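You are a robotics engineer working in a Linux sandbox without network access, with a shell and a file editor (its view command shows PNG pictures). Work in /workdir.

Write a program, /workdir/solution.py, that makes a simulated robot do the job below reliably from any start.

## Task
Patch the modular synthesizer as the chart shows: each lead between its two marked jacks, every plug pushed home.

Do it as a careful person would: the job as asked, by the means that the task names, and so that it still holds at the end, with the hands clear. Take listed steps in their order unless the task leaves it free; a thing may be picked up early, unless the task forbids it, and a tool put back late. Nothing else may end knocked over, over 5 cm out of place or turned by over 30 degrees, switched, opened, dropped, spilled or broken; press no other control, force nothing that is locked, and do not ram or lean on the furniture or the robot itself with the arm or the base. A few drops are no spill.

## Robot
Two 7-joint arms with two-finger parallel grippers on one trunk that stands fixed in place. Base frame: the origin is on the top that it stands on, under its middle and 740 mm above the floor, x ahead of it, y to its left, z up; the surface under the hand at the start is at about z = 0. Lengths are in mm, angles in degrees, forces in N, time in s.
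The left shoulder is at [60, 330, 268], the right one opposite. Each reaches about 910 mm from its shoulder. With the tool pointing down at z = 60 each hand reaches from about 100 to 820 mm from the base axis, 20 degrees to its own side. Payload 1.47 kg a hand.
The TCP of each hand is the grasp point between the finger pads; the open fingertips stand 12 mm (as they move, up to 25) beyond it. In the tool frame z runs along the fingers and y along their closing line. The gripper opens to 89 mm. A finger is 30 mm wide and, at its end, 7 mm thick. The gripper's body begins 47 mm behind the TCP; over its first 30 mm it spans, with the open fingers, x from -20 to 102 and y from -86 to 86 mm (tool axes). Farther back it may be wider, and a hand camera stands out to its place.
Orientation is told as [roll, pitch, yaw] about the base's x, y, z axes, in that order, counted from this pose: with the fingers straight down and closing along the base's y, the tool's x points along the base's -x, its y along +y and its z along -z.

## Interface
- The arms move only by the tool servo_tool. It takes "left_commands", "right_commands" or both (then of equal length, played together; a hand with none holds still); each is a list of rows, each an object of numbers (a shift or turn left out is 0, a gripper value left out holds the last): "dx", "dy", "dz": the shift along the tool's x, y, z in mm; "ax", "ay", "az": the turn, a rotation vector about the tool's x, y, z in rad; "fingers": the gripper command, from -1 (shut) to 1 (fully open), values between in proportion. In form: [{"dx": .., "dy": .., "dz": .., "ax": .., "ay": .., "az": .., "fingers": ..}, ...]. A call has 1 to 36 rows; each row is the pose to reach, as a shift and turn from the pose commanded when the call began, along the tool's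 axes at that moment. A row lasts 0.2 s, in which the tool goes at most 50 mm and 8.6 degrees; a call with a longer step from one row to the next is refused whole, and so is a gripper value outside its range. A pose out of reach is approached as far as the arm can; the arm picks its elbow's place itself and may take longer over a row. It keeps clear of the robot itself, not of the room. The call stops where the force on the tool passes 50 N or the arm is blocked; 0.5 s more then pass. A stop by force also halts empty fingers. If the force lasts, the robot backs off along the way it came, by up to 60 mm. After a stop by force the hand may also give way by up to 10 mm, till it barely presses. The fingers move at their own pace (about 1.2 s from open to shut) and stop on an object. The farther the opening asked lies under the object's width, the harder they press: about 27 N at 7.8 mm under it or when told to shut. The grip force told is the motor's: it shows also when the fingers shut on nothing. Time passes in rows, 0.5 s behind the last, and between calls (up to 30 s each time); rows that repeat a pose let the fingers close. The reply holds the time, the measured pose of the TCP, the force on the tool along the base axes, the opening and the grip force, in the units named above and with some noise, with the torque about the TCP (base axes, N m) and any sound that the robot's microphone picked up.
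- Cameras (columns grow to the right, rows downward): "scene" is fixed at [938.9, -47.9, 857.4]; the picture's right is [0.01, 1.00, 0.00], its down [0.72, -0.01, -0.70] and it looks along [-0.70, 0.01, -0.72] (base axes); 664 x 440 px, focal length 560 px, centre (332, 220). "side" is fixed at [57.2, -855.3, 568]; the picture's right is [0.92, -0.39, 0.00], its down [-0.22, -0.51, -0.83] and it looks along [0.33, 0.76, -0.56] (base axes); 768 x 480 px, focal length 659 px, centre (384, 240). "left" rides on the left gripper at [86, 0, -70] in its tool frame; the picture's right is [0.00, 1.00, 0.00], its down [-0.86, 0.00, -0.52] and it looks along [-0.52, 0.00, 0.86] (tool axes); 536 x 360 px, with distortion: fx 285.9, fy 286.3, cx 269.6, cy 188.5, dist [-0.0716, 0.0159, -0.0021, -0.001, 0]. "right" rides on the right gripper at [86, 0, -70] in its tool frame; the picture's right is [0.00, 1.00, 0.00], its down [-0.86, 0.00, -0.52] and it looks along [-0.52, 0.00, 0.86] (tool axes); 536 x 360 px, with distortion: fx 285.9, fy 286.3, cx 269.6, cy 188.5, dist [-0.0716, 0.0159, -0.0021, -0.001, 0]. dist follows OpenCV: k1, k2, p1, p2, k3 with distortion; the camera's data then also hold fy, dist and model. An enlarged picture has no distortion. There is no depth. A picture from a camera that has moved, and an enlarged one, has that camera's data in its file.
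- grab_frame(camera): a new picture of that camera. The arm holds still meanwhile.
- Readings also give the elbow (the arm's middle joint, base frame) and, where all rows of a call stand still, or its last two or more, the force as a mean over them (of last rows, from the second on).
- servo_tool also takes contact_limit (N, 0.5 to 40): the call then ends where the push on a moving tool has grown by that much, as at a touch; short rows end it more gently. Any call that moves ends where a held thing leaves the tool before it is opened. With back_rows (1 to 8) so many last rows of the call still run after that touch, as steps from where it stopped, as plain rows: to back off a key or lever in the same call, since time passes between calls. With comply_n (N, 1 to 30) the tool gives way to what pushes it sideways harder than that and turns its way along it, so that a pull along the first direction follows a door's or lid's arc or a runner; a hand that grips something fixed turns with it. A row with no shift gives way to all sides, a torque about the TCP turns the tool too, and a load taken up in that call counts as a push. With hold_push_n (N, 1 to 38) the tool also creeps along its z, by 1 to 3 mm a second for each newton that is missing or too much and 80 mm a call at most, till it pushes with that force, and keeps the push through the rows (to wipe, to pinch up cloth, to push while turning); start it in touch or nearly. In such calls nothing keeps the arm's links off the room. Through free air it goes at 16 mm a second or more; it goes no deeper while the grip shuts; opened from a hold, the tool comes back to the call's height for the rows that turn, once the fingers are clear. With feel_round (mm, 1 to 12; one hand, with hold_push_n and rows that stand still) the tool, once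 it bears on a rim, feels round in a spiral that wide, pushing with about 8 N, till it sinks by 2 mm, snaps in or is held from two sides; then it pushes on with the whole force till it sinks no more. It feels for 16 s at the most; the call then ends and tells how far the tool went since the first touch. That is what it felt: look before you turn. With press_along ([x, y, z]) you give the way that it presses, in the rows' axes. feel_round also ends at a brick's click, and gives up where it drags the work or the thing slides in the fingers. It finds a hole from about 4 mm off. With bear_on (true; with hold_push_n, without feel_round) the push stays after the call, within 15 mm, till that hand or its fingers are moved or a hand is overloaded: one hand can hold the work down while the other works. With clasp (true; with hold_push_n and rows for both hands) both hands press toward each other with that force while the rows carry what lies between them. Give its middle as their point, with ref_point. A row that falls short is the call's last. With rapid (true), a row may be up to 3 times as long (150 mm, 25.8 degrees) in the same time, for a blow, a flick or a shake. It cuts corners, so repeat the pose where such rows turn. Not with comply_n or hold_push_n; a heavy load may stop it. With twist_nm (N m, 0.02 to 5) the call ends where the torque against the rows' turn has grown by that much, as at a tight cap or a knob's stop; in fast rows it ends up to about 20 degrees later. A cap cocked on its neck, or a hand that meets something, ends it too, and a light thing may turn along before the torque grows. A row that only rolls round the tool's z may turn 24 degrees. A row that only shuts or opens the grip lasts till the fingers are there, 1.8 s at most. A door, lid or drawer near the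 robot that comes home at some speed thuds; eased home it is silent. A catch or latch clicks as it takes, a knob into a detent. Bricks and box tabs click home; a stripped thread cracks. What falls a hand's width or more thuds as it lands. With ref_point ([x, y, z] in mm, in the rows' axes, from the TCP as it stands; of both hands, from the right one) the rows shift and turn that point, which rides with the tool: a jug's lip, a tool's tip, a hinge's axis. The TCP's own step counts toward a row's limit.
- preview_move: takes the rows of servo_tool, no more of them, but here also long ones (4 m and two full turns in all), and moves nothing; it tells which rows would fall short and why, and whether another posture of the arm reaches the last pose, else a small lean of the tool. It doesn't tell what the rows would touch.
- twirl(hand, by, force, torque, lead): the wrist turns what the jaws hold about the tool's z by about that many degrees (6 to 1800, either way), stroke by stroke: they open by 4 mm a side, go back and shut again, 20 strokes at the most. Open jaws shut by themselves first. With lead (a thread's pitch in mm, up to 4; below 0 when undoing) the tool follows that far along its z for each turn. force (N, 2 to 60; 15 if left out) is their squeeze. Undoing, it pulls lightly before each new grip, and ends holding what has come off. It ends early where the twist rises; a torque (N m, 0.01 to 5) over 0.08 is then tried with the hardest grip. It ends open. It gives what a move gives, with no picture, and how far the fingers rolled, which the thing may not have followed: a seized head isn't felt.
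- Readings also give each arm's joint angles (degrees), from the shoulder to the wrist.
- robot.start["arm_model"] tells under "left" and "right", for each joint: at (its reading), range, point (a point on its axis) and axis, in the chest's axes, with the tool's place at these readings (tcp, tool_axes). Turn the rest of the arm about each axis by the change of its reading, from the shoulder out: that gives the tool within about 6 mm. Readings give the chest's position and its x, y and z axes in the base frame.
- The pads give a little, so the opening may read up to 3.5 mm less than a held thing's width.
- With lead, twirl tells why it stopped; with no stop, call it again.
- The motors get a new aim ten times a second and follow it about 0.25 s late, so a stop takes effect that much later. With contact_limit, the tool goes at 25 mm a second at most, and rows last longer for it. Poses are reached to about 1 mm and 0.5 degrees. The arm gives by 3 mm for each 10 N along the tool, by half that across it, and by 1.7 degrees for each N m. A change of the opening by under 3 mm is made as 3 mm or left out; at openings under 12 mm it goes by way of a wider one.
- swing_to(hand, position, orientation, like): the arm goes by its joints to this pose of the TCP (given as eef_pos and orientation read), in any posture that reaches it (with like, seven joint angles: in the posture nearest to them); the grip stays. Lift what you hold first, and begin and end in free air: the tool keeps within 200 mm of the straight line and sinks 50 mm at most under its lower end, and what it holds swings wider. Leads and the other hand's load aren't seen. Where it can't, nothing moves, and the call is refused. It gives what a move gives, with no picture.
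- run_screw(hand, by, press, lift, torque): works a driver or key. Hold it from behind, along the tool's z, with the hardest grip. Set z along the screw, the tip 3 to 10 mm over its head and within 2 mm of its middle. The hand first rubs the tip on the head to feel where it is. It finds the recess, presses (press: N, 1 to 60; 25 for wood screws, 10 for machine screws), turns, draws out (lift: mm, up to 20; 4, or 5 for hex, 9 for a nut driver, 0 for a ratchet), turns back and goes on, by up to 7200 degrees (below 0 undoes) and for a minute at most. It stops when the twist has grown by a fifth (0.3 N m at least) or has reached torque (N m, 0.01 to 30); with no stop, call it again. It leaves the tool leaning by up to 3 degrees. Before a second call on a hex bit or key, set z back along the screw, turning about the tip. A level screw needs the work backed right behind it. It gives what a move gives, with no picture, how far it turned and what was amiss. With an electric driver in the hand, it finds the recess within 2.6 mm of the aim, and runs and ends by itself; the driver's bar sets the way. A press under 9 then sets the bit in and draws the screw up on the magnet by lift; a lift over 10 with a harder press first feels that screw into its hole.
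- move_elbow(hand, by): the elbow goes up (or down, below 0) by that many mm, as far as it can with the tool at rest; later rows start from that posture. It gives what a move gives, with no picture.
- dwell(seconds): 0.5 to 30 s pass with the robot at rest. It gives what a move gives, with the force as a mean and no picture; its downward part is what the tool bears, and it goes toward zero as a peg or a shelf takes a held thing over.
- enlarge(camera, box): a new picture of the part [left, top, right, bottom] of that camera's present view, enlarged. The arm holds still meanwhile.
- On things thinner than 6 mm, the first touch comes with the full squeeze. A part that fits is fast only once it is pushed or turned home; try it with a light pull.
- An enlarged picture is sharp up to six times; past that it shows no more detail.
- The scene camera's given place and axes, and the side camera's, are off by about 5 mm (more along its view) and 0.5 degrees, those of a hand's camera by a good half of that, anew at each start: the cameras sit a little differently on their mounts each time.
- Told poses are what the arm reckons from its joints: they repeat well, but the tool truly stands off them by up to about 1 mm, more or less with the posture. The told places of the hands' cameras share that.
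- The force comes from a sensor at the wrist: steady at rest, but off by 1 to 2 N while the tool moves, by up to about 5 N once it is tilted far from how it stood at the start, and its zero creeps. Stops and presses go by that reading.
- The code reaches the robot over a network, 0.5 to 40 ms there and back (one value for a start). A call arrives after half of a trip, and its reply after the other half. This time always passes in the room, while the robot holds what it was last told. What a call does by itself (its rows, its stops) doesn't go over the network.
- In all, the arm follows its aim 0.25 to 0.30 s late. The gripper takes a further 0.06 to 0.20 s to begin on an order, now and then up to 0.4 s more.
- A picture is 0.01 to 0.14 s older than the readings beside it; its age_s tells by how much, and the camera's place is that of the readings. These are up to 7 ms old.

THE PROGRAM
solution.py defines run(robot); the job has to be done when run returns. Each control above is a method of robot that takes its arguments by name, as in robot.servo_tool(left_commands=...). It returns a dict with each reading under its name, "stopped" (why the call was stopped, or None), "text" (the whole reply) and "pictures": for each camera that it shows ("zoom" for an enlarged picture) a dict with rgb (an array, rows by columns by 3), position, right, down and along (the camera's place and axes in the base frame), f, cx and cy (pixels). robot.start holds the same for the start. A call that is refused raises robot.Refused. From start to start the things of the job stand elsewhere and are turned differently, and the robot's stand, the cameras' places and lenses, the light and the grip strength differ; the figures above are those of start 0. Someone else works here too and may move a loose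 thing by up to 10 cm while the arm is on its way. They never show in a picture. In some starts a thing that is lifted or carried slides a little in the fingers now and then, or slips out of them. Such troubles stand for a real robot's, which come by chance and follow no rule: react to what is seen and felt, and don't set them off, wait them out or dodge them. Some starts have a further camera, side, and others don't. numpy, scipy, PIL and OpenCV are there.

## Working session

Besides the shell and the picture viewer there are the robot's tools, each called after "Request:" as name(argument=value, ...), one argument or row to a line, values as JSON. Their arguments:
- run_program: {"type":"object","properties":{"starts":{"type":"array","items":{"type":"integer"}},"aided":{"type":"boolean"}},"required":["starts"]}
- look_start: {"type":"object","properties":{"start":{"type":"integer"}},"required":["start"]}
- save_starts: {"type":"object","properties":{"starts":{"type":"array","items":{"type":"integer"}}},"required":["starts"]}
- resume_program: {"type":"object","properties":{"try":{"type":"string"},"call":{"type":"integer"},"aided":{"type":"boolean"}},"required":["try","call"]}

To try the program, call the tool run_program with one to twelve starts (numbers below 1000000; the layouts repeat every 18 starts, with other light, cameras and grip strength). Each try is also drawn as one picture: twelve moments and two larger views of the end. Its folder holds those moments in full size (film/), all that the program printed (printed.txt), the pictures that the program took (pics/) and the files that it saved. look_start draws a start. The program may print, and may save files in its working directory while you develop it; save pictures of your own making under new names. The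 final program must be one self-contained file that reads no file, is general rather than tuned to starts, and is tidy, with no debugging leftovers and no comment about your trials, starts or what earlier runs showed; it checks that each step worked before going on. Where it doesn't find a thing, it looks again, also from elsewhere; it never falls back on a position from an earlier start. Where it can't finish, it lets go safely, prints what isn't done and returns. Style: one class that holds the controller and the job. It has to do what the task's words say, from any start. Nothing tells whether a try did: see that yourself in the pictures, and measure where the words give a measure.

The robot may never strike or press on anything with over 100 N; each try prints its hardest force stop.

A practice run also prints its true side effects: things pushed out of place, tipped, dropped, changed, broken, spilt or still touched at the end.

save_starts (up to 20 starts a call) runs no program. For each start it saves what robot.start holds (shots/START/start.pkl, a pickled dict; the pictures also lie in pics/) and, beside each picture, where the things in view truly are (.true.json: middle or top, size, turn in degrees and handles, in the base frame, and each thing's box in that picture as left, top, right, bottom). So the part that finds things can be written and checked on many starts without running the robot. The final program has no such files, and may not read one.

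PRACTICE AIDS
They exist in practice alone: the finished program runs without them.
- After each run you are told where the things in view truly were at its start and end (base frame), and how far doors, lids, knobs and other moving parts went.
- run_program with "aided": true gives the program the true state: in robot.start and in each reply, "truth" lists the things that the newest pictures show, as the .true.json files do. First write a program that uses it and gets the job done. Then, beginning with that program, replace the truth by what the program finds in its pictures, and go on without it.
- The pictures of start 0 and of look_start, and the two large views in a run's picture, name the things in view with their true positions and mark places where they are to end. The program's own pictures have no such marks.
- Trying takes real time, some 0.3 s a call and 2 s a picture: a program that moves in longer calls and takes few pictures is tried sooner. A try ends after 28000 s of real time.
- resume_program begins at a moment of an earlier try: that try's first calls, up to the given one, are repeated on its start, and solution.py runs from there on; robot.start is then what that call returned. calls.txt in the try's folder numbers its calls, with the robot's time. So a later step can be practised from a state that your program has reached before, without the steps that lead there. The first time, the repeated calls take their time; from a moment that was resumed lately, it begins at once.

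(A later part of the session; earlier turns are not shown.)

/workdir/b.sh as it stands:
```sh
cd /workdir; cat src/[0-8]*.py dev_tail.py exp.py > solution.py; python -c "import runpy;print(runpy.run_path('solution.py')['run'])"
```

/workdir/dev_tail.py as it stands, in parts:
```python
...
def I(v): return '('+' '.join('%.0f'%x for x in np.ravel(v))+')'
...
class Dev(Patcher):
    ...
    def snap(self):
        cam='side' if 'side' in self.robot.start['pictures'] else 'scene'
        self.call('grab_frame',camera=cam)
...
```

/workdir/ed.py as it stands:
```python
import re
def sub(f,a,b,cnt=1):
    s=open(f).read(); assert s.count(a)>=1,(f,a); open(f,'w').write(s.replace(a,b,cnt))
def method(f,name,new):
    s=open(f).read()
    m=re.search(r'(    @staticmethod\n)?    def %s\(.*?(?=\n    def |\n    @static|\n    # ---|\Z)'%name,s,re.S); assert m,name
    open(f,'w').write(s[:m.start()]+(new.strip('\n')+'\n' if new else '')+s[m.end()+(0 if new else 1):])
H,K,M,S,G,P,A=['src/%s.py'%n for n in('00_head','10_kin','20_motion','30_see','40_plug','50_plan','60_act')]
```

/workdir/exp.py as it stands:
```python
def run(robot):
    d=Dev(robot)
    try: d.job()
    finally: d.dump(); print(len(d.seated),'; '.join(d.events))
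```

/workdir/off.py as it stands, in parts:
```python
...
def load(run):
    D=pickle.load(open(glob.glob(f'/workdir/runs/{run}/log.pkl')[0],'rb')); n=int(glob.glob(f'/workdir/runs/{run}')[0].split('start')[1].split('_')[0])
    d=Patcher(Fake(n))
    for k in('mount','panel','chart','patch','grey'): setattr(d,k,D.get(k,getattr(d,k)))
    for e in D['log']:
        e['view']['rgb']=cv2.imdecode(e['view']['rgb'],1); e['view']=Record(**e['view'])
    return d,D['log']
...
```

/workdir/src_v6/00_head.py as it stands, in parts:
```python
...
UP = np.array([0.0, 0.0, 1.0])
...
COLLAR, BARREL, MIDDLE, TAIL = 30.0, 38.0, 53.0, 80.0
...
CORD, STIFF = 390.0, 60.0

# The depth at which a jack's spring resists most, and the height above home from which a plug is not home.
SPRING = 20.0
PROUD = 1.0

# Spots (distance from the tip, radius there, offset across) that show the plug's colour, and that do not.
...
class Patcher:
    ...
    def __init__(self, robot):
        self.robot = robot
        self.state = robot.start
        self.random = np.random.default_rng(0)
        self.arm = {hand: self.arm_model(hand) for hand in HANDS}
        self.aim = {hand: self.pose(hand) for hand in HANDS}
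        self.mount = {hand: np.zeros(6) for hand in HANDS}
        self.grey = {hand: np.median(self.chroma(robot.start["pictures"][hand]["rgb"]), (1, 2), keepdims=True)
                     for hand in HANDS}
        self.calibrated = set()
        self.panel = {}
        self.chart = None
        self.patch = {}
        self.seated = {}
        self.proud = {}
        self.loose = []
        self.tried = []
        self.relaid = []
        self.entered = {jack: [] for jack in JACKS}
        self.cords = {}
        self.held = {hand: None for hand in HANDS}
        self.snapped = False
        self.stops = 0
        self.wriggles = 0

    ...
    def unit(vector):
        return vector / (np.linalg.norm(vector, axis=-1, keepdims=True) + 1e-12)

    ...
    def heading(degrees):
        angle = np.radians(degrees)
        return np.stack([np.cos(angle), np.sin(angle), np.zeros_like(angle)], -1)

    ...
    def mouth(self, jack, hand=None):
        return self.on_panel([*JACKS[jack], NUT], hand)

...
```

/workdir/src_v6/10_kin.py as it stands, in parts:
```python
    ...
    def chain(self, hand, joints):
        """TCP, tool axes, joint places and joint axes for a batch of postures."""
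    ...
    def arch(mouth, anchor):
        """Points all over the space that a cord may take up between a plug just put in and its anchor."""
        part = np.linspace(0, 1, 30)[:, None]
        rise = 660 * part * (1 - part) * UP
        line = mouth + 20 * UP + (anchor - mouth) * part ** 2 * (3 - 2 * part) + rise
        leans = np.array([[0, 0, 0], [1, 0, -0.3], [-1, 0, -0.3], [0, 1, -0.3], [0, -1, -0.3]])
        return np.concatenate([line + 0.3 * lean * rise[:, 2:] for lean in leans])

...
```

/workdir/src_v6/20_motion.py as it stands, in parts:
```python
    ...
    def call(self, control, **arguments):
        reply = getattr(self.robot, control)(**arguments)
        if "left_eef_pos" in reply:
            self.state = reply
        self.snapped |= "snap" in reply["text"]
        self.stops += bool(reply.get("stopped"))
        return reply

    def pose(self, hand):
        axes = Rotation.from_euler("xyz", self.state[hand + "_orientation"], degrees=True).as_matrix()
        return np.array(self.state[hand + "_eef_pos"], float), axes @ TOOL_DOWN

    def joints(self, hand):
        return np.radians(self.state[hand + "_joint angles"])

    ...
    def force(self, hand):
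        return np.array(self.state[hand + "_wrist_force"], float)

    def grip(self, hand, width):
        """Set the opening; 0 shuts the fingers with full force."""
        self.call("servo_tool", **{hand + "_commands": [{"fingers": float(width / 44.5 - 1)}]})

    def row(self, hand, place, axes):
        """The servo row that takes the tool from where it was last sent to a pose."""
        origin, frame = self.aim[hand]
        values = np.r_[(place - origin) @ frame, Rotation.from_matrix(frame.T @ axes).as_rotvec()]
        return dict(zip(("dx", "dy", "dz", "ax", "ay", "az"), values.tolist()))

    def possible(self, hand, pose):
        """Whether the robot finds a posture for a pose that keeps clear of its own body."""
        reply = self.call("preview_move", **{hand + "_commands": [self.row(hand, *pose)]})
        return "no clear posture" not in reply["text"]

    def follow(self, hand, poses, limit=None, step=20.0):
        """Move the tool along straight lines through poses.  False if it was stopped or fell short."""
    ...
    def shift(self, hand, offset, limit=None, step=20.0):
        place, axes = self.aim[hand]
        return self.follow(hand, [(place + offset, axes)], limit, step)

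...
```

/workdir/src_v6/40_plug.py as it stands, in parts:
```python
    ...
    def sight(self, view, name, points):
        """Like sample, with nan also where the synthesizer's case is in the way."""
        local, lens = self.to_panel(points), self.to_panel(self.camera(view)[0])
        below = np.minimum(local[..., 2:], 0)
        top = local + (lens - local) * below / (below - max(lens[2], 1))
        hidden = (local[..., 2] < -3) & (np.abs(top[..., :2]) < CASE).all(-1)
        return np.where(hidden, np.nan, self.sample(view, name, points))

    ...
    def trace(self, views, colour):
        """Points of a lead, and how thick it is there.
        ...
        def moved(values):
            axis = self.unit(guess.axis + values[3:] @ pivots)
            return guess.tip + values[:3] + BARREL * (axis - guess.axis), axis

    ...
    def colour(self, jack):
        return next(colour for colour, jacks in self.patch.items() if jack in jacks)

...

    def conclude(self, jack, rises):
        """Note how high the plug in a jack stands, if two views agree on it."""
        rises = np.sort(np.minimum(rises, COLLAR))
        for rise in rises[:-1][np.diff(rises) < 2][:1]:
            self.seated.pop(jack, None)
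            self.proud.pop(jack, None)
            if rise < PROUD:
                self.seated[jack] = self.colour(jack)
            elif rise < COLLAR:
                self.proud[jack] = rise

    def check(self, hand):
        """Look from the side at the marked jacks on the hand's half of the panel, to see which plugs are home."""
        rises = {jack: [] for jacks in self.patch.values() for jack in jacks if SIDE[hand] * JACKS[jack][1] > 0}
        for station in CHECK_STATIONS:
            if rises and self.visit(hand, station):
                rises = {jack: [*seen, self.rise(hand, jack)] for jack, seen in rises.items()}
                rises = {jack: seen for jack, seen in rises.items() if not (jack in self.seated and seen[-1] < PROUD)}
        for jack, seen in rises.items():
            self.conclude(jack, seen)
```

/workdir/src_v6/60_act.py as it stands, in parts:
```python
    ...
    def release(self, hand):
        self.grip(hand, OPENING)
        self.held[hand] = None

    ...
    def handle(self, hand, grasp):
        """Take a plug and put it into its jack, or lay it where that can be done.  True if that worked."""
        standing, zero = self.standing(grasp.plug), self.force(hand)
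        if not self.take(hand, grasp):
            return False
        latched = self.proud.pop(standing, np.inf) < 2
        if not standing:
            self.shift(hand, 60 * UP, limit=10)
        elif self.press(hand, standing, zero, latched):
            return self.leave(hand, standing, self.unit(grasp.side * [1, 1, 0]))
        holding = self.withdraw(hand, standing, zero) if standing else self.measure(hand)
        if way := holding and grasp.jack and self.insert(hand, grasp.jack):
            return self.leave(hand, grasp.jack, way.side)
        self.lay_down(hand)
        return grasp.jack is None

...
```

```bash
cd /workdir; grep -n -B9 -A6 "STOP" runs/029_start2022/trace.txt | cut -c1-240; sed -n '450,463p' runs/029_start2022/calls.txt; cat sides.py
```

```text
78-[c442 692s p88] SLIDE 33.0  snap 9.6/1 11.6/4 14.4/6 17.3/8 18.9/14 20.3/18 23.6/16 27.0/16 ['heard: snap'] 30.3/16
79-[c445 694s p88] BOTTOM 30.3/16 30.3/20 30.3/25 30.4/27
80-[c452 700s p89] SEAT True ['FILTER IN nan']
81-[c455 702s p89]   REFUSED swing_to it found no way there; nothing moved
82-[c455 702s p89]   travel failed (246 53 391) (40 -23 -3 116 25 96 -100) at (224 -17 105) (68 25 20 116 -41 90 -24)
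83-[c457 704s p89]   REFUSED swing_to it found no way there; nothing moved
84-[c457 704s p89]   travel failed (276 54 388) (35 -15 -3 110 28 101 -104) at (223 -17 105) (68 25 20 116 -41 90 -24)
85-[c459 706s p89]   REFUSED swing_to it found no way there; nothing moved
86-[c459 706s p89]   travel failed (215 53 394) (46 -31 -2 121 22 92 -96) at (223 -17 105) (68 25 20 116 -41 90 -24)
87:[c461 709s p89] !! STOP swing_to stopped (left hand): the force on the tool passed its limit at 59 N (the readings are from after the stop); the commande
88-[c461 709s p89]   travel failed (245 53 440) (40 -21 -3 106 26 103 -98) at (209 -3 130) (59 18 26 117 -33 89 -30)
89-[c461 709s p89] !! wriggle
90-[c464 712s p89]   touch shift wriggle (216 1 125) (-0 -4 3)
91-[c485 743s p94] SURVEY left g(90 -238 8) az212 el0 s0.99; g(117 -279 8) az213 el0 s0.98
92-[c485 743s p94] PLAN None nos 0 0s
93-[c500 760s p100] SURVEY right y(281 -426 8) az210 el0 s0.98; y(305 -467 8) az209 el0 s0.98; g(90 -237 8) az212 el0 s0.98; g(116 -278 8) az212 el0 s0.98
450 699.4 s servo_tool
451 700.3 s servo_tool
452 700.4 s enlarge
453 700.4 s grab_frame
454 702.3 s servo_tool
455 704.1 s servo_tool
456 706.0 s servo_tool
457 707.8 s servo_tool
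458 709.0 s swing_to
459 709.0 s grab_frame
460 710.2 s servo_tool
461 711.5 s servo_tool
462 713.7 s servo_tool
463 714.6 s servo_tool
import sys,glob,cv2,numpy as np
r=sys.argv[1]; F=sorted(glob.glob(f'runs/{r}/pics/*_side.png')) or sorted(glob.glob(f'runs/{r}/pics/*_scene.png'))
F=[f for f in sorted(glob.glob(f'runs/{r}/pics/*.png')) if int(f.split('/')[-1].split('_')[0]) in map(int,sys.argv[2].split(','))]
box=list(map(int,sys.argv[3].split(','))) if len(sys.argv)>3 else None
ims=[]
for f in F:
    im=cv2.imread(f); im=im[box[1]:box[3],box[0]:box[2]] if box else im
    im=cv2.resize(im,(500,int(500*im.shape[0]/im.shape[1])),interpolation=cv2.INTER_CUBIC); im=(255*(im/255.)**0.65).astype(np.uint8); cv2.putText(im,f.split('/')[-1][:3],(5,20),0,0.6,(255,255,255),2); ims.append(im)
while len(ims)%3: ims.append(0*ims[0])
cv2.imwrite('v/a.png',np.vstack([np.hstack(ims[i:i+3]) for i in range(0,len(ims),3)]))
```

```bash
cd /workdir; sed -n '70,77p' runs/029_start2022/trace.txt | cut -c1-200; python sides.py 029_start2022 453,459; python - <<'E'
import cv2,numpy as np,sys
sys.argv=['x']; exec(open('off.py').read())
a=cv2.imread('v/a.png')[:,:1000]
ims=[]
for run,ks in (('029_start2030',(177,178,190)),('029_start2018',(107,159,171))):
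    d,L=load(run)
    for k in ks:
        im=cv2.resize(L[k]['view'].rgb[...,::-1].copy(),(500,334)); cv2.putText(im,f'{run[-4:]}:{k} {L[k]["tag"]}',(5,20),0,0.6,(255,255,255),2); ims.append(im)
top=np.zeros((a.shape[0],1500,3),np.uint8); top[:,:1000]=a
cv2.imwrite('v/b.png',np.vstack([top,np.hstack(ims[:3]),np.hstack(ims[3:])]))
E
```

```text
[c406 641s p83]  inspect r(197 273 7) az149 el-1 s0.86
[c409 644s p84]  inspect r(197 273 6) az149 el-2 s0.85
[c411 647s p85]  inspect r(196 273 7) az149 el-1 s0.83
[c414 651s p86]  measure True [40.  -0.7 56.2] slant 55.0 s0.80 w 15.7 F (0 -0 0)
[c429 677s p87]  measure True [40.6 -0.6 55.7] slant 55.4 s0.85 w 15.7 F (1 -0 0)
[c429 677s p87] CARRY 228 (64 12 19 123 -41 90 -32) snag 0
[c432 681s p88]  measure True [41.  -0.6 55.8] slant 55.3 s0.76 w 15.7 F (1 -0 0)
[c434 685s p88] ENTER FILTER IN True tries 1 side 228 (30 33 -0 -0) cost 6.8Traceback (most recent call last):
  File "/workdir/sides.py", line 10, in <module>
    cv2.imwrite('v/a.png',np.vstack([np.hstack(ims[i:i+3]) for i in range(0,len(ims),3)]))
                          ~~~~~~~~~^^^^^^^^^^^^^^^^^^^^^^^^^^^^^^^^^^^^^^^^^^^^^^^^^^^^^^
    return _nx.concatenate(arrs, 0, dtype=dtype, casting=casting)
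           ~~~~~~~~~~~~~~~^^^^^^^^^^^^^^^^^^^^^^^^^^^^^^^^^^^^^^^
ValueError: need at least one array to concatenate
```

View /workdir/v/b.png

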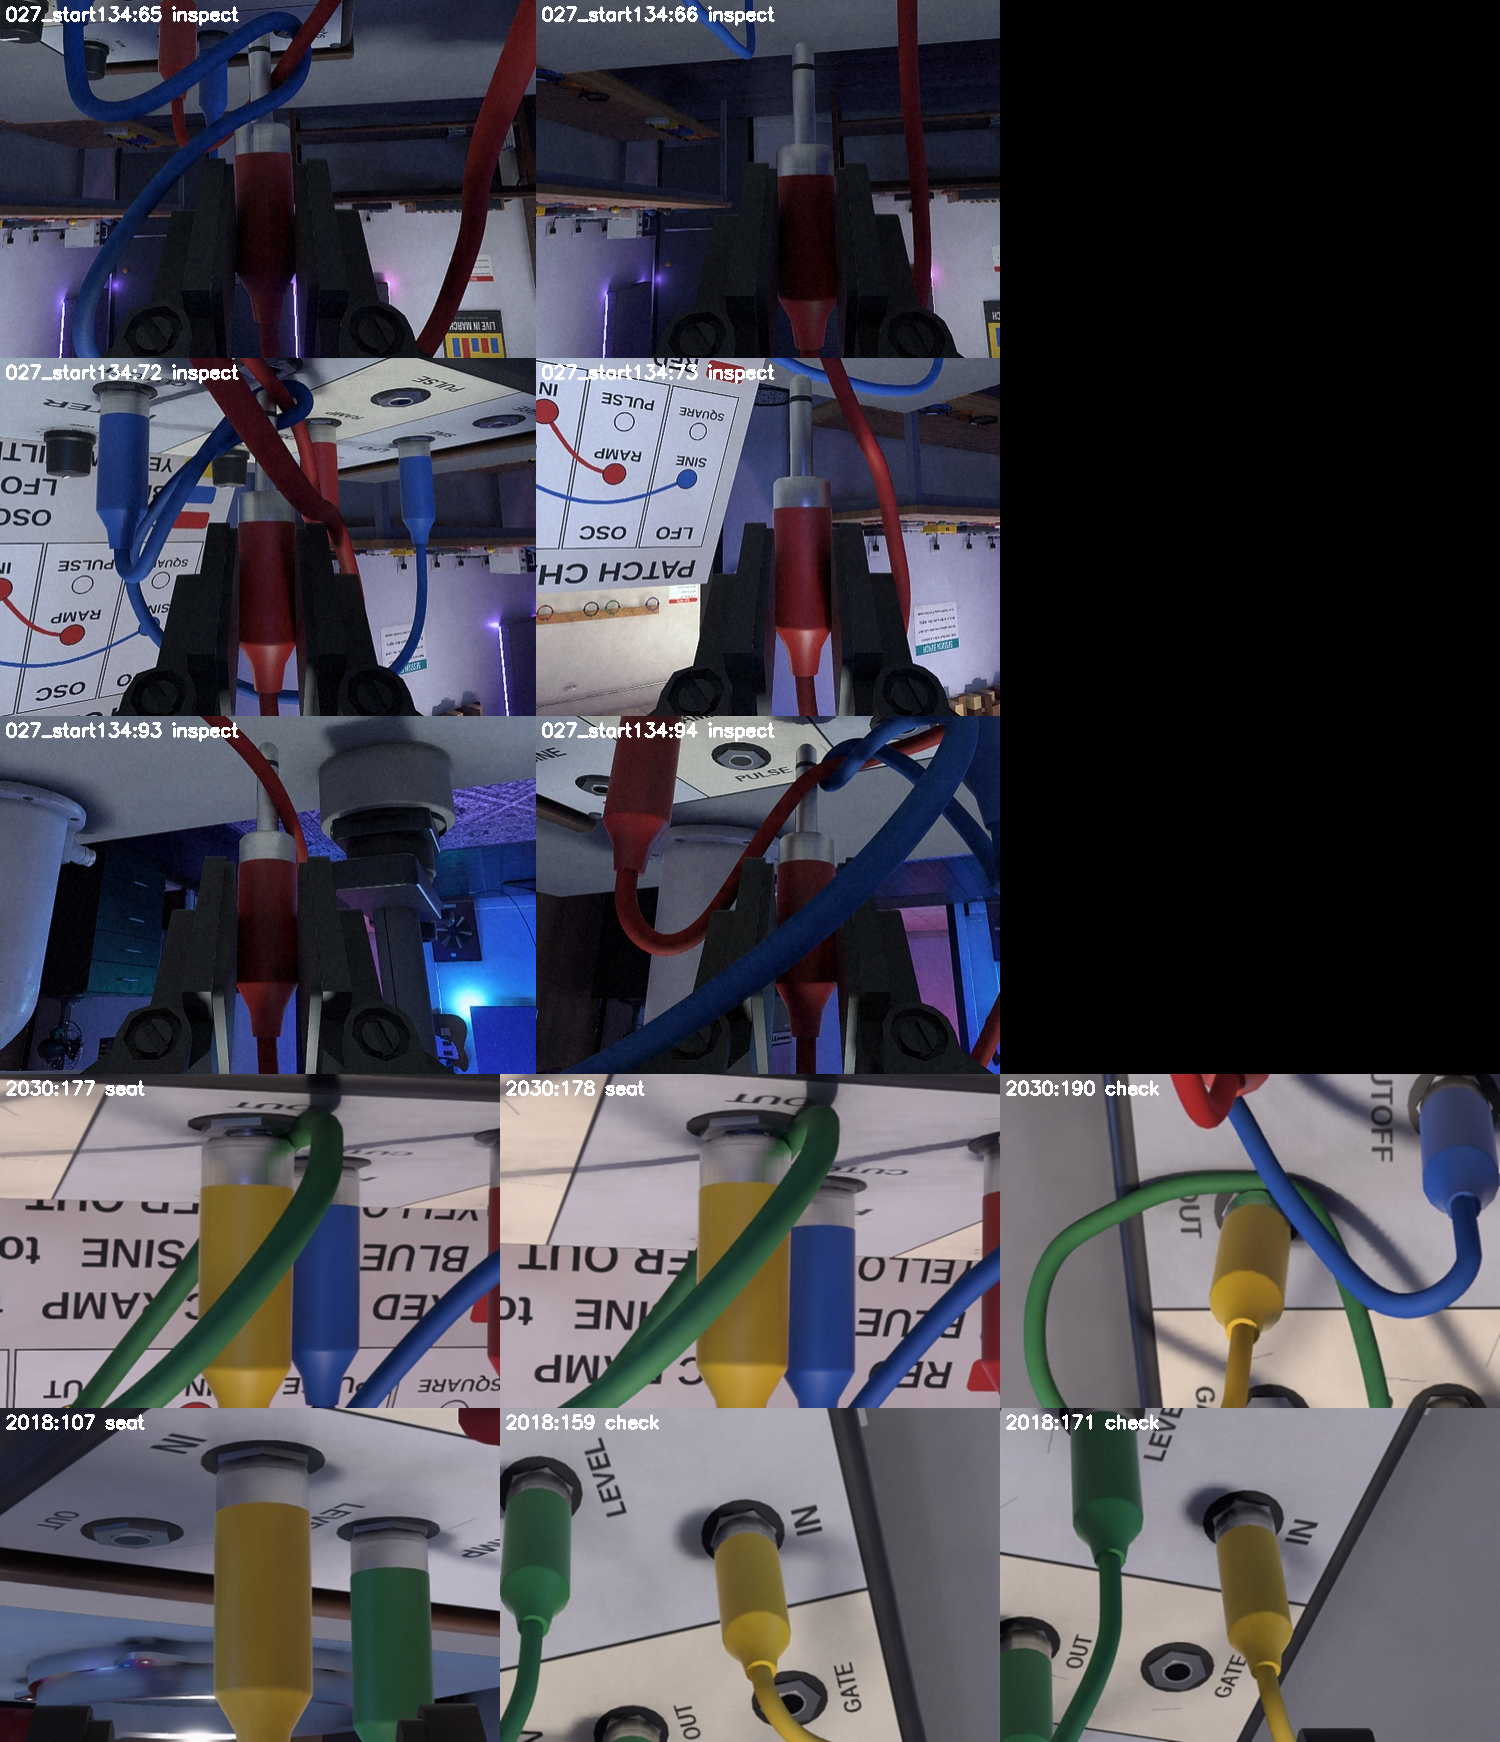

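```bash
cd /workdir; ls runs/029_start2022/pics | grep -E "^4[3-6].*(side|scene).png"; python sides.py 029_start2022 $(ls runs/029_start2022/pics | grep -E "^4[3-6].*(side|scene).png" | cut -d_ -f1 | paste -sd,); grep -c "REFUSED" runs/02[79]_*/trace.txt | grep -v ":0"; cat mkres.py; cat body3.py; python - <<'E'
import sys; sys.argv=['x']; exec(open('off.py').read())
d,L=load('029_start2022'); j=np.radians([68,25,20,116,-41,90,-24]); tcp,tool,pl,_=d.chain('left',j); print(tcp,tool[0],pl[0]); print(L[88]['pose'][0], np.degrees(L[88]['joints']['right']))
E
```

```text
430_side.png
runs/027_start126/trace.txt:1
runs/027_start129/trace.txt:1
runs/027_start141/trace.txt:1
runs/029_start2022/trace.txt:3
runs/029_start2023/trace.txt:4
runs/029_start2030/trace.txt:1
runs/029_start2031/trace.txt:1
"""python3 mkres.py body.py RUN:picture:time ... -> exp.py that resumes with the state logged at that picture"""
import sys,pickle,base64,glob,numpy as np
from types import SimpleNamespace
S={}
for a in sys.argv[2:]:
    run,i,t=a.split(':'); D=pickle.load(open(f'runs/{run}/log.pkl','rb')); e=D['log'][int(i)]
    n=int(run.split('start')[1].split('_')[0]); st=pickle.load(open(f'shots/{n%18}/start.pkl','rb'))
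    pics={h:{k:(v if k!='rgb' else None) for k,v in st['pictures'][h].items()} for h in('left','right')}
    S[float(t)]=dict(start={k:v for k,v in st.items() if k not in('pictures','truth')},pics=pics,hand=e['view']['hand'],held=e['held'],seated=e['seated'],arg=e['arg'],**{k:D[k] for k in('mount','panel','chart','patch','grey')})
b=base64.b64encode(pickle.dumps(S)).decode()
open('exp.py','w').write(f'''
import base64
STATES=pickle.loads(base64.b64decode("{b}"))
class Wrap:
    def __init__(s,robot,S):
        s.r=robot; s.start=dict(S['start']); s.start.update({{k:v for k,v in robot.start.items() if k!='pictures'}})
        s.start['pictures']={{h:dict(p,rgb=np.zeros((360,536,3),np.uint8)) for h,p in S['pics'].items()}}
        s.start['arm_model']=S['start']['arm_model']
    def __getattr__(s,k): return getattr(s.r,k)
def run(robot):
    t=robot.start['t']; S=STATES[min(STATES,key=lambda k:abs(k-t))]
    d=Dev(Wrap(robot,S))
    for k in('mount','panel','chart','patch','grey','seated'): setattr(d,k,S[k])
    d.held[S['hand']]=S['held']
    try: body(d,S['hand'],S)
    finally: d.dump(); print('; '.join(d.events))
'''+open(sys.argv[1]).read())
def body(d,hand,S):
    d.held[hand]=None
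    d.cords['yellow']=d.arch(d.mouth('FILTER OUT')+30*UP,d.mouth('AMP IN')+90*UP)
    d.visit(hand,TABLE_STATIONS[0]); d.snap(); print(d.pose(hand)[0])
[[222.3 -13.7 103.8]] [[-0.4 -0.7  0.5]
 [-0.4  0.7  0.6]
 [-0.8  0.  -0.6]] [[  59.9  330.1  267.9]
 [  59.9  330.1  267.9]
 [ 106.3  215.3  533.5]
 [ 106.4  167.1  512.6]
 [  94.3 -115.1  303.9]
 [  94.3 -115.1  303.9]
 [ 141.5 -105.4  190.5]]
[220.8 -15.3  96.8] [ -35.4  -13.7  -10.   108.8   24.1  110.2 -131.3]
```

View /workdir/v/a.png

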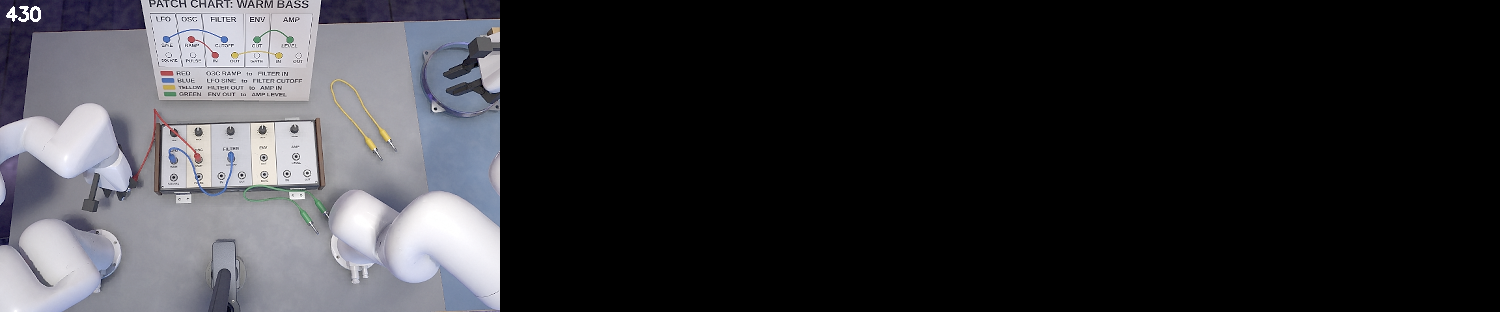

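```bash
cd /workdir; sed -n '441,449p' runs/029_start2022/calls.txt; cat > body4.py <<'E'
def body(d,hand,S):
    d.held[hand]=None
    side=d.heading(228.0)
    def tell(name,r): print(name,r,I(d.pose(hand)[0]),I(np.degrees(d.joints(hand))),I(d.force(hand)),[l[:260] for l in d.state['text'].split('\n') if not l.startswith(('t:','left_','right_','chest'))])
    tell('start',None); d.snap()
    p,a=d.aim[hand]
    for name,w in (('side',25*side+22*UP),('up',40*UP),('up100',100*UP),('back',-40*a[:,2]),('y',np.array([0,-40,30.])),('x',np.array([20,0,50.]))):
        print(name,d.call('preview_move',**{hand+'_commands':[d.row(hand,p+w*k,a) for k in (0.5,1)]})['text'][:330].replace('\n',' | '))
    tell('side',d.shift(hand,25*side+22*UP,limit=5))
    tell('up',d.shift(hand,40*UP,limit=5)); d.snap()
    tell('up',d.shift(hand,40*UP,limit=5)); d.snap()
E
python mkres.py body4.py 029_start2022:88:700; sh b.sh
```

```text
441 690.8 s servo_tool
442 691.5 s servo_tool
443 692.3 s servo_tool
444 693.1 s servo_tool
445 693.8 s servo_tool
446 694.6 s servo_tool
447 696.2 s servo_tool
448 697.7 s servo_tool
449 698.6 s servo_tool
<function run at 0x7f197a41a660>
```

Request:
resume_program(
  try="029_start2022",
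  call=452,
)

```text
start 2022: the program ran to its end; ended at 703 s after 12 calls; force stops 0; side effects: mod blue is still touched; picture: runs/030_start2022/film.png
truly, at the start (base frame, mm): red patch lead middle [282.0, 280.0, 4.0]; red patch plug middle [142.0, 262.0, 8.0], turned -73.0 degrees; red patch plug middle [156.0, 216.0, 8.0], turned -73.0 degrees; blue patch lead middle [455.0, 428.0, 4.0]; blue patch plug middle [324.0, 375.0, 8.0], turned -58.0 degrees; blue patch plug middle [350.0, 334.0, 8.0], turned -58.0 degrees; yellow patch lead middle [445.0, -360.0, 4.0]; yellow patch plug middle [312.0, -408.0, 8.0], turned -60.0 degrees; yellow patch plug middle [336.0, -449.0, 8.0], turned -60.0 degrees; green patch lead middle [195.0, -133.0, 25.0]; green patch plug middle [121.0, -219.0, 8.0], turned -57.0 degrees; green patch plug middle [147.0, -259.0, 8.0], turned -57.0 degrees; modular rate knob middle [362.0, 128.0, 62.0], turned to 135.0 degrees (shut 0.0, open 270.0); modular pitch knob middle [362.0, 64.0, 62.0], turned to 135.0 degrees (shut 0.0, open 270.0); modular volume knob middle [362.0, -188.0, 62.0], turned to 135.0 degrees (shut 0.0, open 270.0); modular decay knob middle [362.0, -104.0, 62.0], turned to 135.0 degrees (shut 0.0, open 270.0)
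truly, at the end (base frame, mm): red patch lead middle [272.0, 87.0, 95.0]; red patch plug middle [288.0, 64.0, 60.0], turned -19.0 degrees; red patch plug middle [243.0, 6.0, 60.0], turned 92.0 degrees; blue patch lead middle [251.0, 28.0, 94.0]; blue patch plug middle [288.0, -20.0, 60.0], turned 69.0 degrees; blue patch plug middle [288.0, 128.0, 60.0], turned -11.0 degrees; yellow patch lead middle [445.0, -360.0, 4.0]; yellow patch plug middle [312.0, -408.0, 8.0], turned -60.0 degrees; yellow patch plug middle [336.0, -449.0, 8.0], turned -60.0 degrees; green patch lead middle [195.0, -133.0, 25.0]; green patch plug middle [121.0, -219.0, 8.0], turned -57.0 degrees; green patch plug middle [147.0, -259.0, 8.0], turned -57.0 degrees; modular tone knob middle [362.0, -20.0, 62.0], turned to 135.0 degrees (shut 0.0, open 270.0); modular decay knob middle [362.0, -104.0, 62.0], turned to 135.0 degrees (shut 0.0, open 270.0); modular pitch knob middle [362.0, 64.0, 62.0], turned to 135.0 degrees (shut 0.0, open 270.0); modular rate knob middle [362.0, 128.0, 62.0], turned to 135.0 degrees (shut 0.0, open 270.0)
truly, parts that move: modular rate knob turns from 0 (shut) to 270 (open) degrees: 135 at the start, 135 to 135 on the way, 135 at the end; modular pitch knob turns from 0 (shut) to 270 (open) degrees: 135 at the start, 135 to 135 on the way, 135 at the end; modular volume knob turns from 0 (shut) to 270 (open) degrees: 135 at the start, 135 to 135 on the way, 135 at the end; modular decay knob turns from 0 (shut) to 270 (open) degrees: 135 at the start, 135 to 135 on the way, 135 at the end; modular tone knob turns from 0 (shut) to 270 (open) degrees: 135 at the start, 135 to 135 on the way, 135 at the end
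start None (221 -15 96) (68 26 20 116 -42 90 -23) (0 -1 1) ['2.96 times; it has an f, cx and cy of its own']
side left hand would fall short: row 1, 2 (row 1: the arm would meet the other arm; short by 6.0 mm and 0.0 degrees; no clear posture reaches the last pose from here; it does with the tool turned by [-6.0, -6.0, -12.0] degrees about the base axes)
up left hand would fall short: row 2 (row 2: the arm would meet the other arm; short by 19.0 mm and 0.0 degrees; no clear posture reaches the last pose from here; it does with the tool turned by [-6.0, -6.0, -12.0] degrees about the base axes)
up100 left hand would fall short: row 1, 2 (row 1: the arm would meet the other arm; short by 29.0 mm and 0.0 degrees; no clear posture reaches the last pose from here; it does with the tool turned by [-6.0, -6.0, -12.0] degrees about the base axes)
back left hand would fall short: row 1, 2 (row 1: the arm would meet the other arm; short by 10.0 mm and 0.0 degrees; no clear posture reaches the last pose from here; it does with the tool turned by [-6.0, -6.0, -12.0] degrees about the base axes)
y left hand would fall short: row 1, 2 (row 1: the arm would meet the other arm; short by 20.0 mm and 0.0 degrees; no clear posture reaches the last pose from here; it does with the tool turned by [-6.0, -6.0, -12.0] degrees about the base axes)
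x left hand would fall short: row 1, 2 (row 1: the arm would meet the other arm; short by 13.0 mm and 0.0 degrees; no clear posture reaches the last pose from here; it does with the tool turned by [-6.0, -6.0, -12.0] degrees about the base axes)
side False (216 -21 103) (69 26 20 114 -41 91 -23) (1 -0 0) ['left hand out of reach, approached as far as the arm can: row 1 (row 1: the arm would meet the other arm; short by 6.0 mm and 0.0 degrees)', "left joints allow a turn about the tool's z of: [150.0, -110.0]"]
up False (216 -21 104) (69 26 20 114 -41 91 -23) (1 0 0) ['left hand out of reach, approached as far as the arm can: row 1 (row 1: the arm would meet the other arm; short by 13.0 mm and 0.0 degrees)', "left joints allow a turn about the tool's z of: [140.0, -60.0]"]
up False (216 -21 104) (69 26 20 114 -41 91 -23) (1 0 0) ['left hand out of reach, approached as far as the arm can: row 1 (row 1: the arm would meet the other arm; short by 13.0 mm and 0.0 degrees)', "left joints allow a turn about the tool's z of: [140.0, -60.0]"]
```

```bash
cd /workdir; cp final_028.py solution.py; ls runs | tail -1; ls runs/030*/pics | grep png
```

```text
030_start2022
503_zoom.png
504_scene.png
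513_scene.png
515_scene.png
```

```bash
cd /workdir; cat > hk.py <<'E'
import sys,glob,re,cv2,os,numpy as np
ims=[]
for run in sys.argv[1:]:
    T=open(f'runs/{run}/trace.txt').read().split('\n')
    F=sorted(glob.glob(f'runs/{run}/pics/*_side.png') or glob.glob(f'runs/{run}/pics/*_scene.png'),key=lambda f:int(os.path.basename(f).split('_')[0]))[1:]
    ev=[l for l in T if re.search(r'CARRY|!! lay|SEAT|!! wriggle',l)]
    # a lay's picture comes after its CARRY
    order=[];pend=None
    for l in ev:
        if '!! lay' in l:
            if pend: order.append(pend)
            pend=l; continue
        if pend and 'CARRY' not in l: order.append(pend); pend=None
        order.append(l)
        if pend: order.append(pend); pend=None
    k=next(i for i,l in enumerate(order) if 'wriggle' in l)
    print(run,len(F),len(order)); print('  ',[l[:110] for l in order[k-2:k+1]])
    for i in (k-2,k-1,k):
        im=cv2.imread(F[i]); h,w=im.shape[:2]; im=im[int(h*.08):int(h*.85),int(w*.15):int(w*.85)]
        im=cv2.resize(im,(560,385),interpolation=cv2.INTER_CUBIC); im=(255*(im/255.)**0.65).astype(np.uint8); cv2.putText(im,run[-4:]+' '+order[i].split('] ')[1][:22],(5,20),0,0.6,(255,255,255),2); ims.append(im)
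cv2.imwrite('v/a.png',np.vstack([np.hstack(ims[i:i+3]) for i in range(0,len(ims),3)]))
E
python hk.py 029_start2018 029_start2030 029_start2033 029_start2025
```

```text
029_start2018 35 35
   ['[c734 1091s p150] CARRY 192 (91 -26 3 170 -78 63 -40) snag 0', "[c755 1116s p152] SEAT True ['FILTER OUT -0.1']", '[c759 1130s p152] !! wriggle']
029_start2030 33 33
   ['[c909 1392s p177] CARRY 192 (106 -25 -11 168 -80 68 -40) snag 0', "[c928 1412s p179] SEAT True ['FILTER OUT 1.5', 'FILTER OUT nan']", '[c933 1422s p179] !! wriggle']
029_start2033 19 19
   ['[c491 676s p97] CARRY 336 (23 12 -1 114 26 82 36) snag 0', "[c512 699s p99] SEAT True ['AMP IN nan']", '[c515 702s p99] !! wriggle']
029_start2025 30 30
   ['[c461 654s p90] CARRY None (36 -24 12 137 -24 90 -38) snag 0', '[c439 611s p90] !! lay yellow 59.0', '[c474 685s p90] !! wriggle']
```

View /workdir/v/a.png

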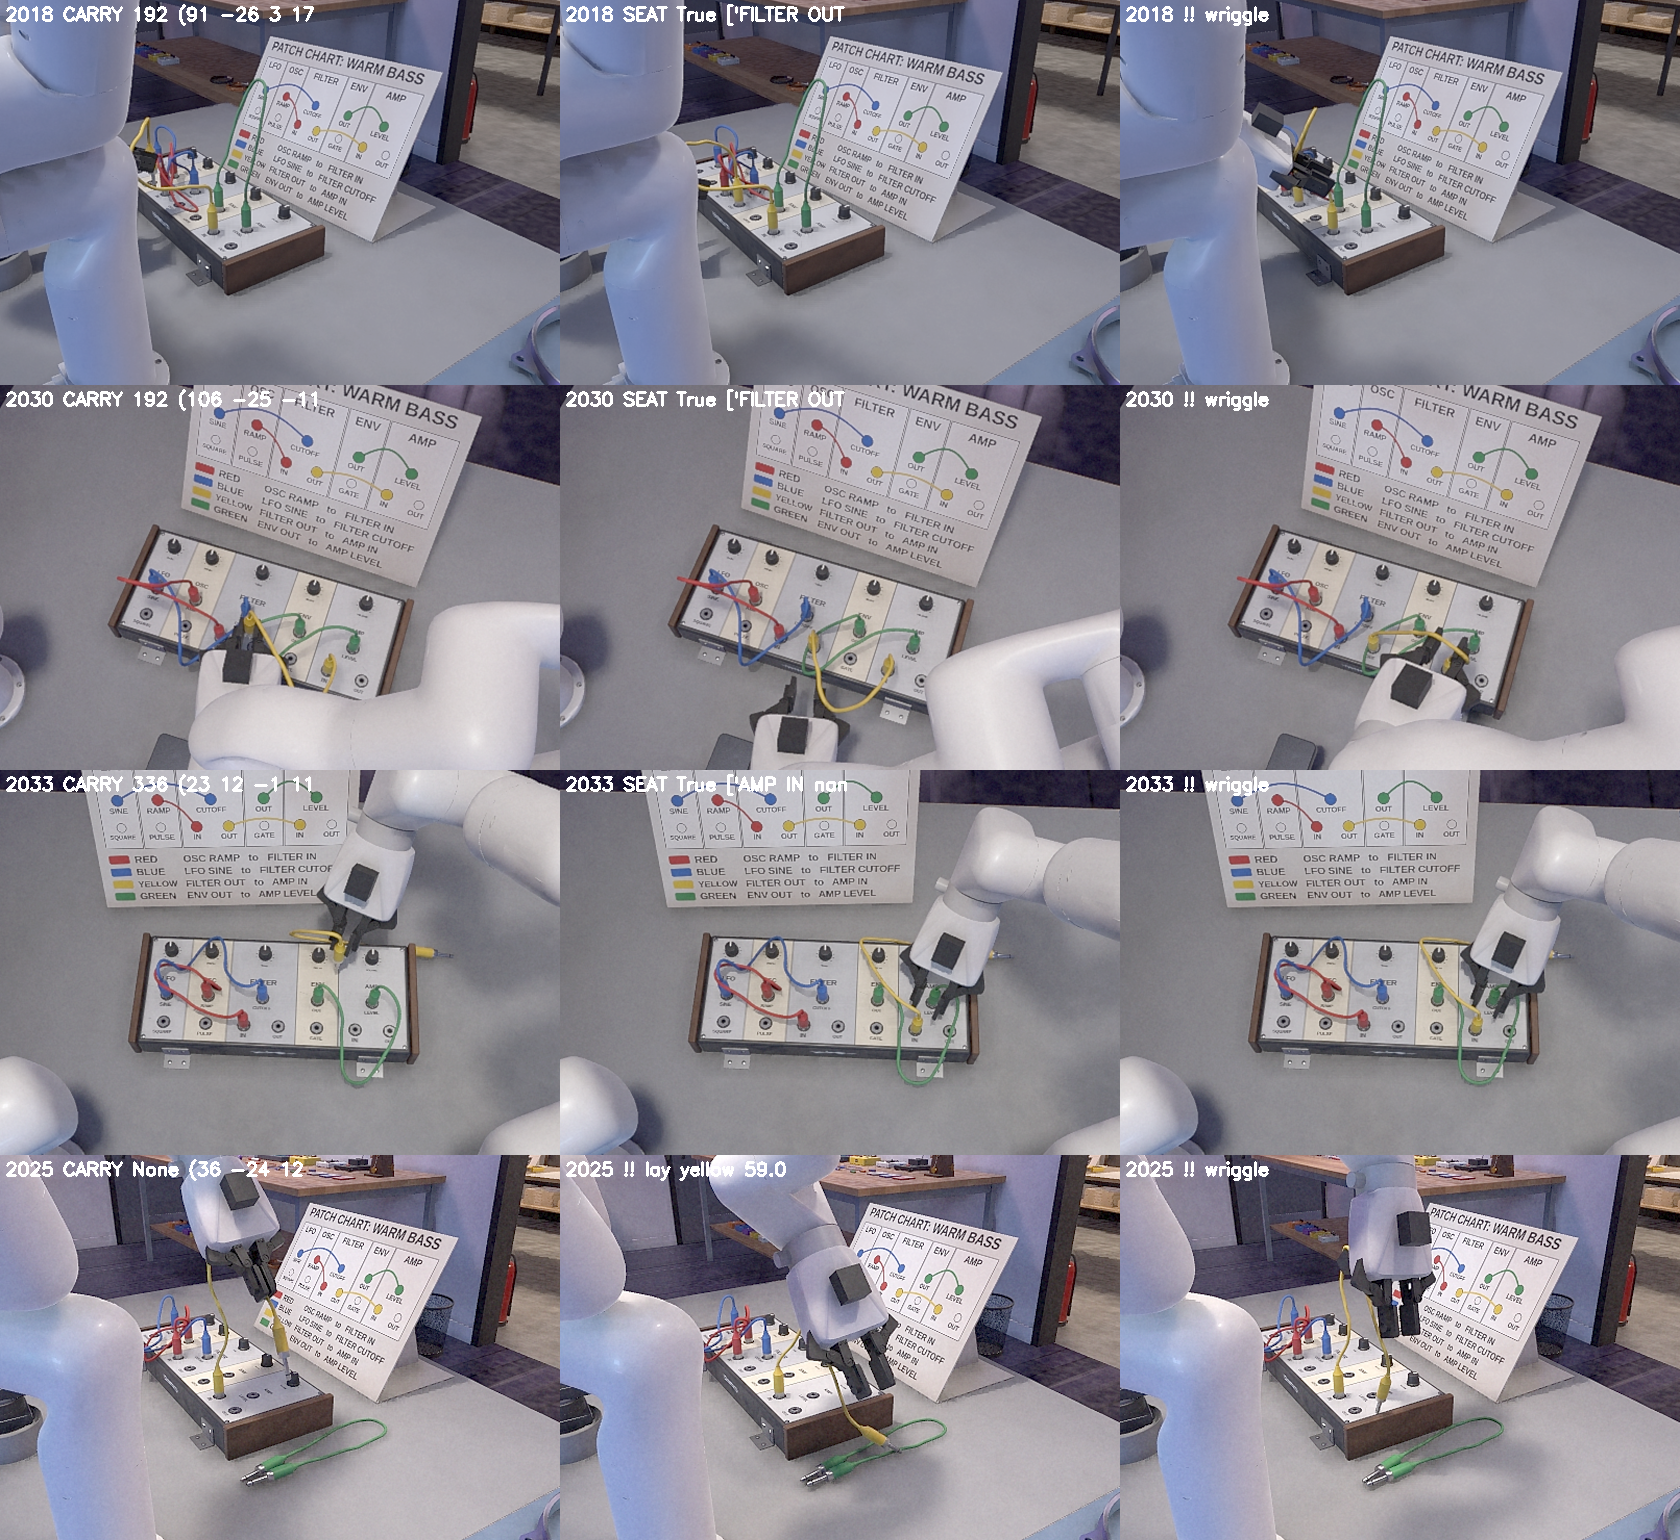

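```bash
cd /workdir; cat > e8.py <<'E'
from ed import *
sub(H,'''# The depth at which a jack's spring resists most, and the height above home from which a plug is not home.
SPRING = 20.0
PROUD = 1.0
''','''# The depth at which a jack's spring resists most.
SPRING = 20.0

# Heights of a plug above home: plainly home below the first, not home from the second, and within the third
# too slight to be mistaken for a cord in the line of sight.
FLUSH, PROUD, SLIGHT = 0.6, 0.9, 4.0
''')
sub(H,'''        self.proud = {}
''','''        self.proud = {}
        self.pushed_again = set()
''')
method(G,'conclude','''    def conclude(self, jack, rises):
        """Note how high the plug in a jack stands.  Two views must agree, unless a seated plug has barely moved."""
        rises = np.sort(np.minimum(rises, COLLAR))
        slight = rises[rises < SLIGHT] if jack in self.seated else []
        trusted = slight if len(slight) else rises[:-1][np.diff(rises) < 2][:1]
        if not len(trusted):
            return
        self.seated.pop(jack, None)
        self.proud.pop(jack, None)
        rise = np.median(trusted)
        if rise < PROUD:
            self.seated[jack] = self.colour(jack)
        elif rise < COLLAR:
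            self.proud[jack] = rise
''')
sub(G,'not (jack in self.seated and seen[-1] < PROUD)','not (jack in self.seated and seen[-1] < FLUSH)')
method(A,'leave','''    def back_out(self, hand, way, side):
        """Draw the open hand some way from a plug, turning it more upright where the arm has no room for that."""
        place, axes = self.aim[hand]
        upright = Rotation.from_rotvec(np.radians(15) * np.cross(side, UP)).as_matrix() @ axes
        if not self.shift(hand, way, limit=5) and not self.state["stopped"]:
            self.follow(hand, [(place + way, upright)], limit=5)
        if self.state["stopped"]:
            self.shift(hand, -10 * self.unit(way), limit=5)

    def leave(self, hand, jack, side):
        """Let go of a plug that has snapped in, look at it and rise out of its lead's loop.  True if it is home."""
        held, rises = self.held[hand], []
        self.release(hand)
        self.cords[held.colour] = self.arch(self.mouth(jack) + 30 * UP, held.anchor)
        self.seated[jack] = held.colour
        self.back_out(hand, 25 * side + 22 * UP, side)
        for way in (45 * side + 20 * UP, 10 * side + 20 * UP):
            self.back_out(hand, way, side)
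            rises.append(self.rise(hand, jack))
            if rises[-1] < FLUSH:
                break
        if held.tied:
            self.back_out(hand, (self.mouth(jack)[2] + CORD / 2 + TAIL - self.pose(hand)[0][2]) * UP, side)
        self.conclude(jack, rises)
        return jack in self.seated
''')
sub(A,'''        latched = self.proud.pop(standing, np.inf) < 2
''','''        latched = self.proud.pop(standing, np.inf) < 2 and standing not in self.pushed_again
        self.pushed_again |= {standing} if latched else set()
''')
sub(A,'''        """Take a plug and put it into its jack, or lay it where that can be done.  True if that worked."""
''','''        """Take a plug and put it into its jack, or lay it where that can be done.  True if that worked.

        A plug that stands a little proud is pushed once more; after that it is pulled out and put in anew.
        """
''')
E
python e8.py
for r in 029_start2018 029_start2030 027_start133 027_start134 025_start135; do echo $r; grep -B12 -m1 "wriggle" runs/$r/trace.txt | grep "SEAT\|ENTER" | cut -c1-120; grep -c REFUSED runs/$r/trace.txt; done; sed -n '750,756p' runs/029_start2018/calls.txt; sed -n '919,929p' runs/029_start2030/calls.txt
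```

```text
029_start2018
[c739 1101s p151] ENTER FILTER OUT True tries 1 side 192 (-44 -9 29 6) cost 10.5
[c755 1116s p152] SEAT True ['FILTER OUT -0.1']
0
029_start2030
[c912 1397s p177] ENTER FILTER OUT True tries 1 side 192 (-0 -0 0 0) cost 1.5
[c928 1412s p179] SEAT True ['FILTER OUT 1.5', 'FILTER OUT nan']
1
027_start133
[c693 995s p130] ENTER AMP LEVEL True tries 1 side 72 (0 0 -0 -0) cost 0.4
[c708 1009s p131] SEAT True ['AMP LEVEL 0.1']
0
027_start134
[c784 1097s p135] ENTER ENV OUT True tries 1 side 336 (0 -0 -0 0) cost 1.8
[c801 1112s p136] SEAT True ['ENV OUT -0.1']
0
025_start135
[c572 780s p140] ENTER FILTER OUT True tries 1 side 204 (-0 -0 0 0) cost 1.3
[c588 795s p141] SEAT True ['FILTER OUT -0.1']
0
750 1109.5 s servo_tool
751 1110.2 s servo_tool
752 1111.8 s servo_tool
753 1113.7 s servo_tool
754 1116.2 s servo_tool
755 1116.2 s enlarge
756 1116.3 s grab_frame
919 1403.5 s servo_tool
920 1404.2 s servo_tool
921 1405.0 s servo_tool
922 1406.0 s servo_tool
923 1407.9 s servo_tool
924 1410.4 s servo_tool
925 1410.4 s enlarge
926 1411.9 s servo_tool
927 1412.0 s enlarge
928 1412.0 s grab_frame
929 1416.2 s servo_tool
```

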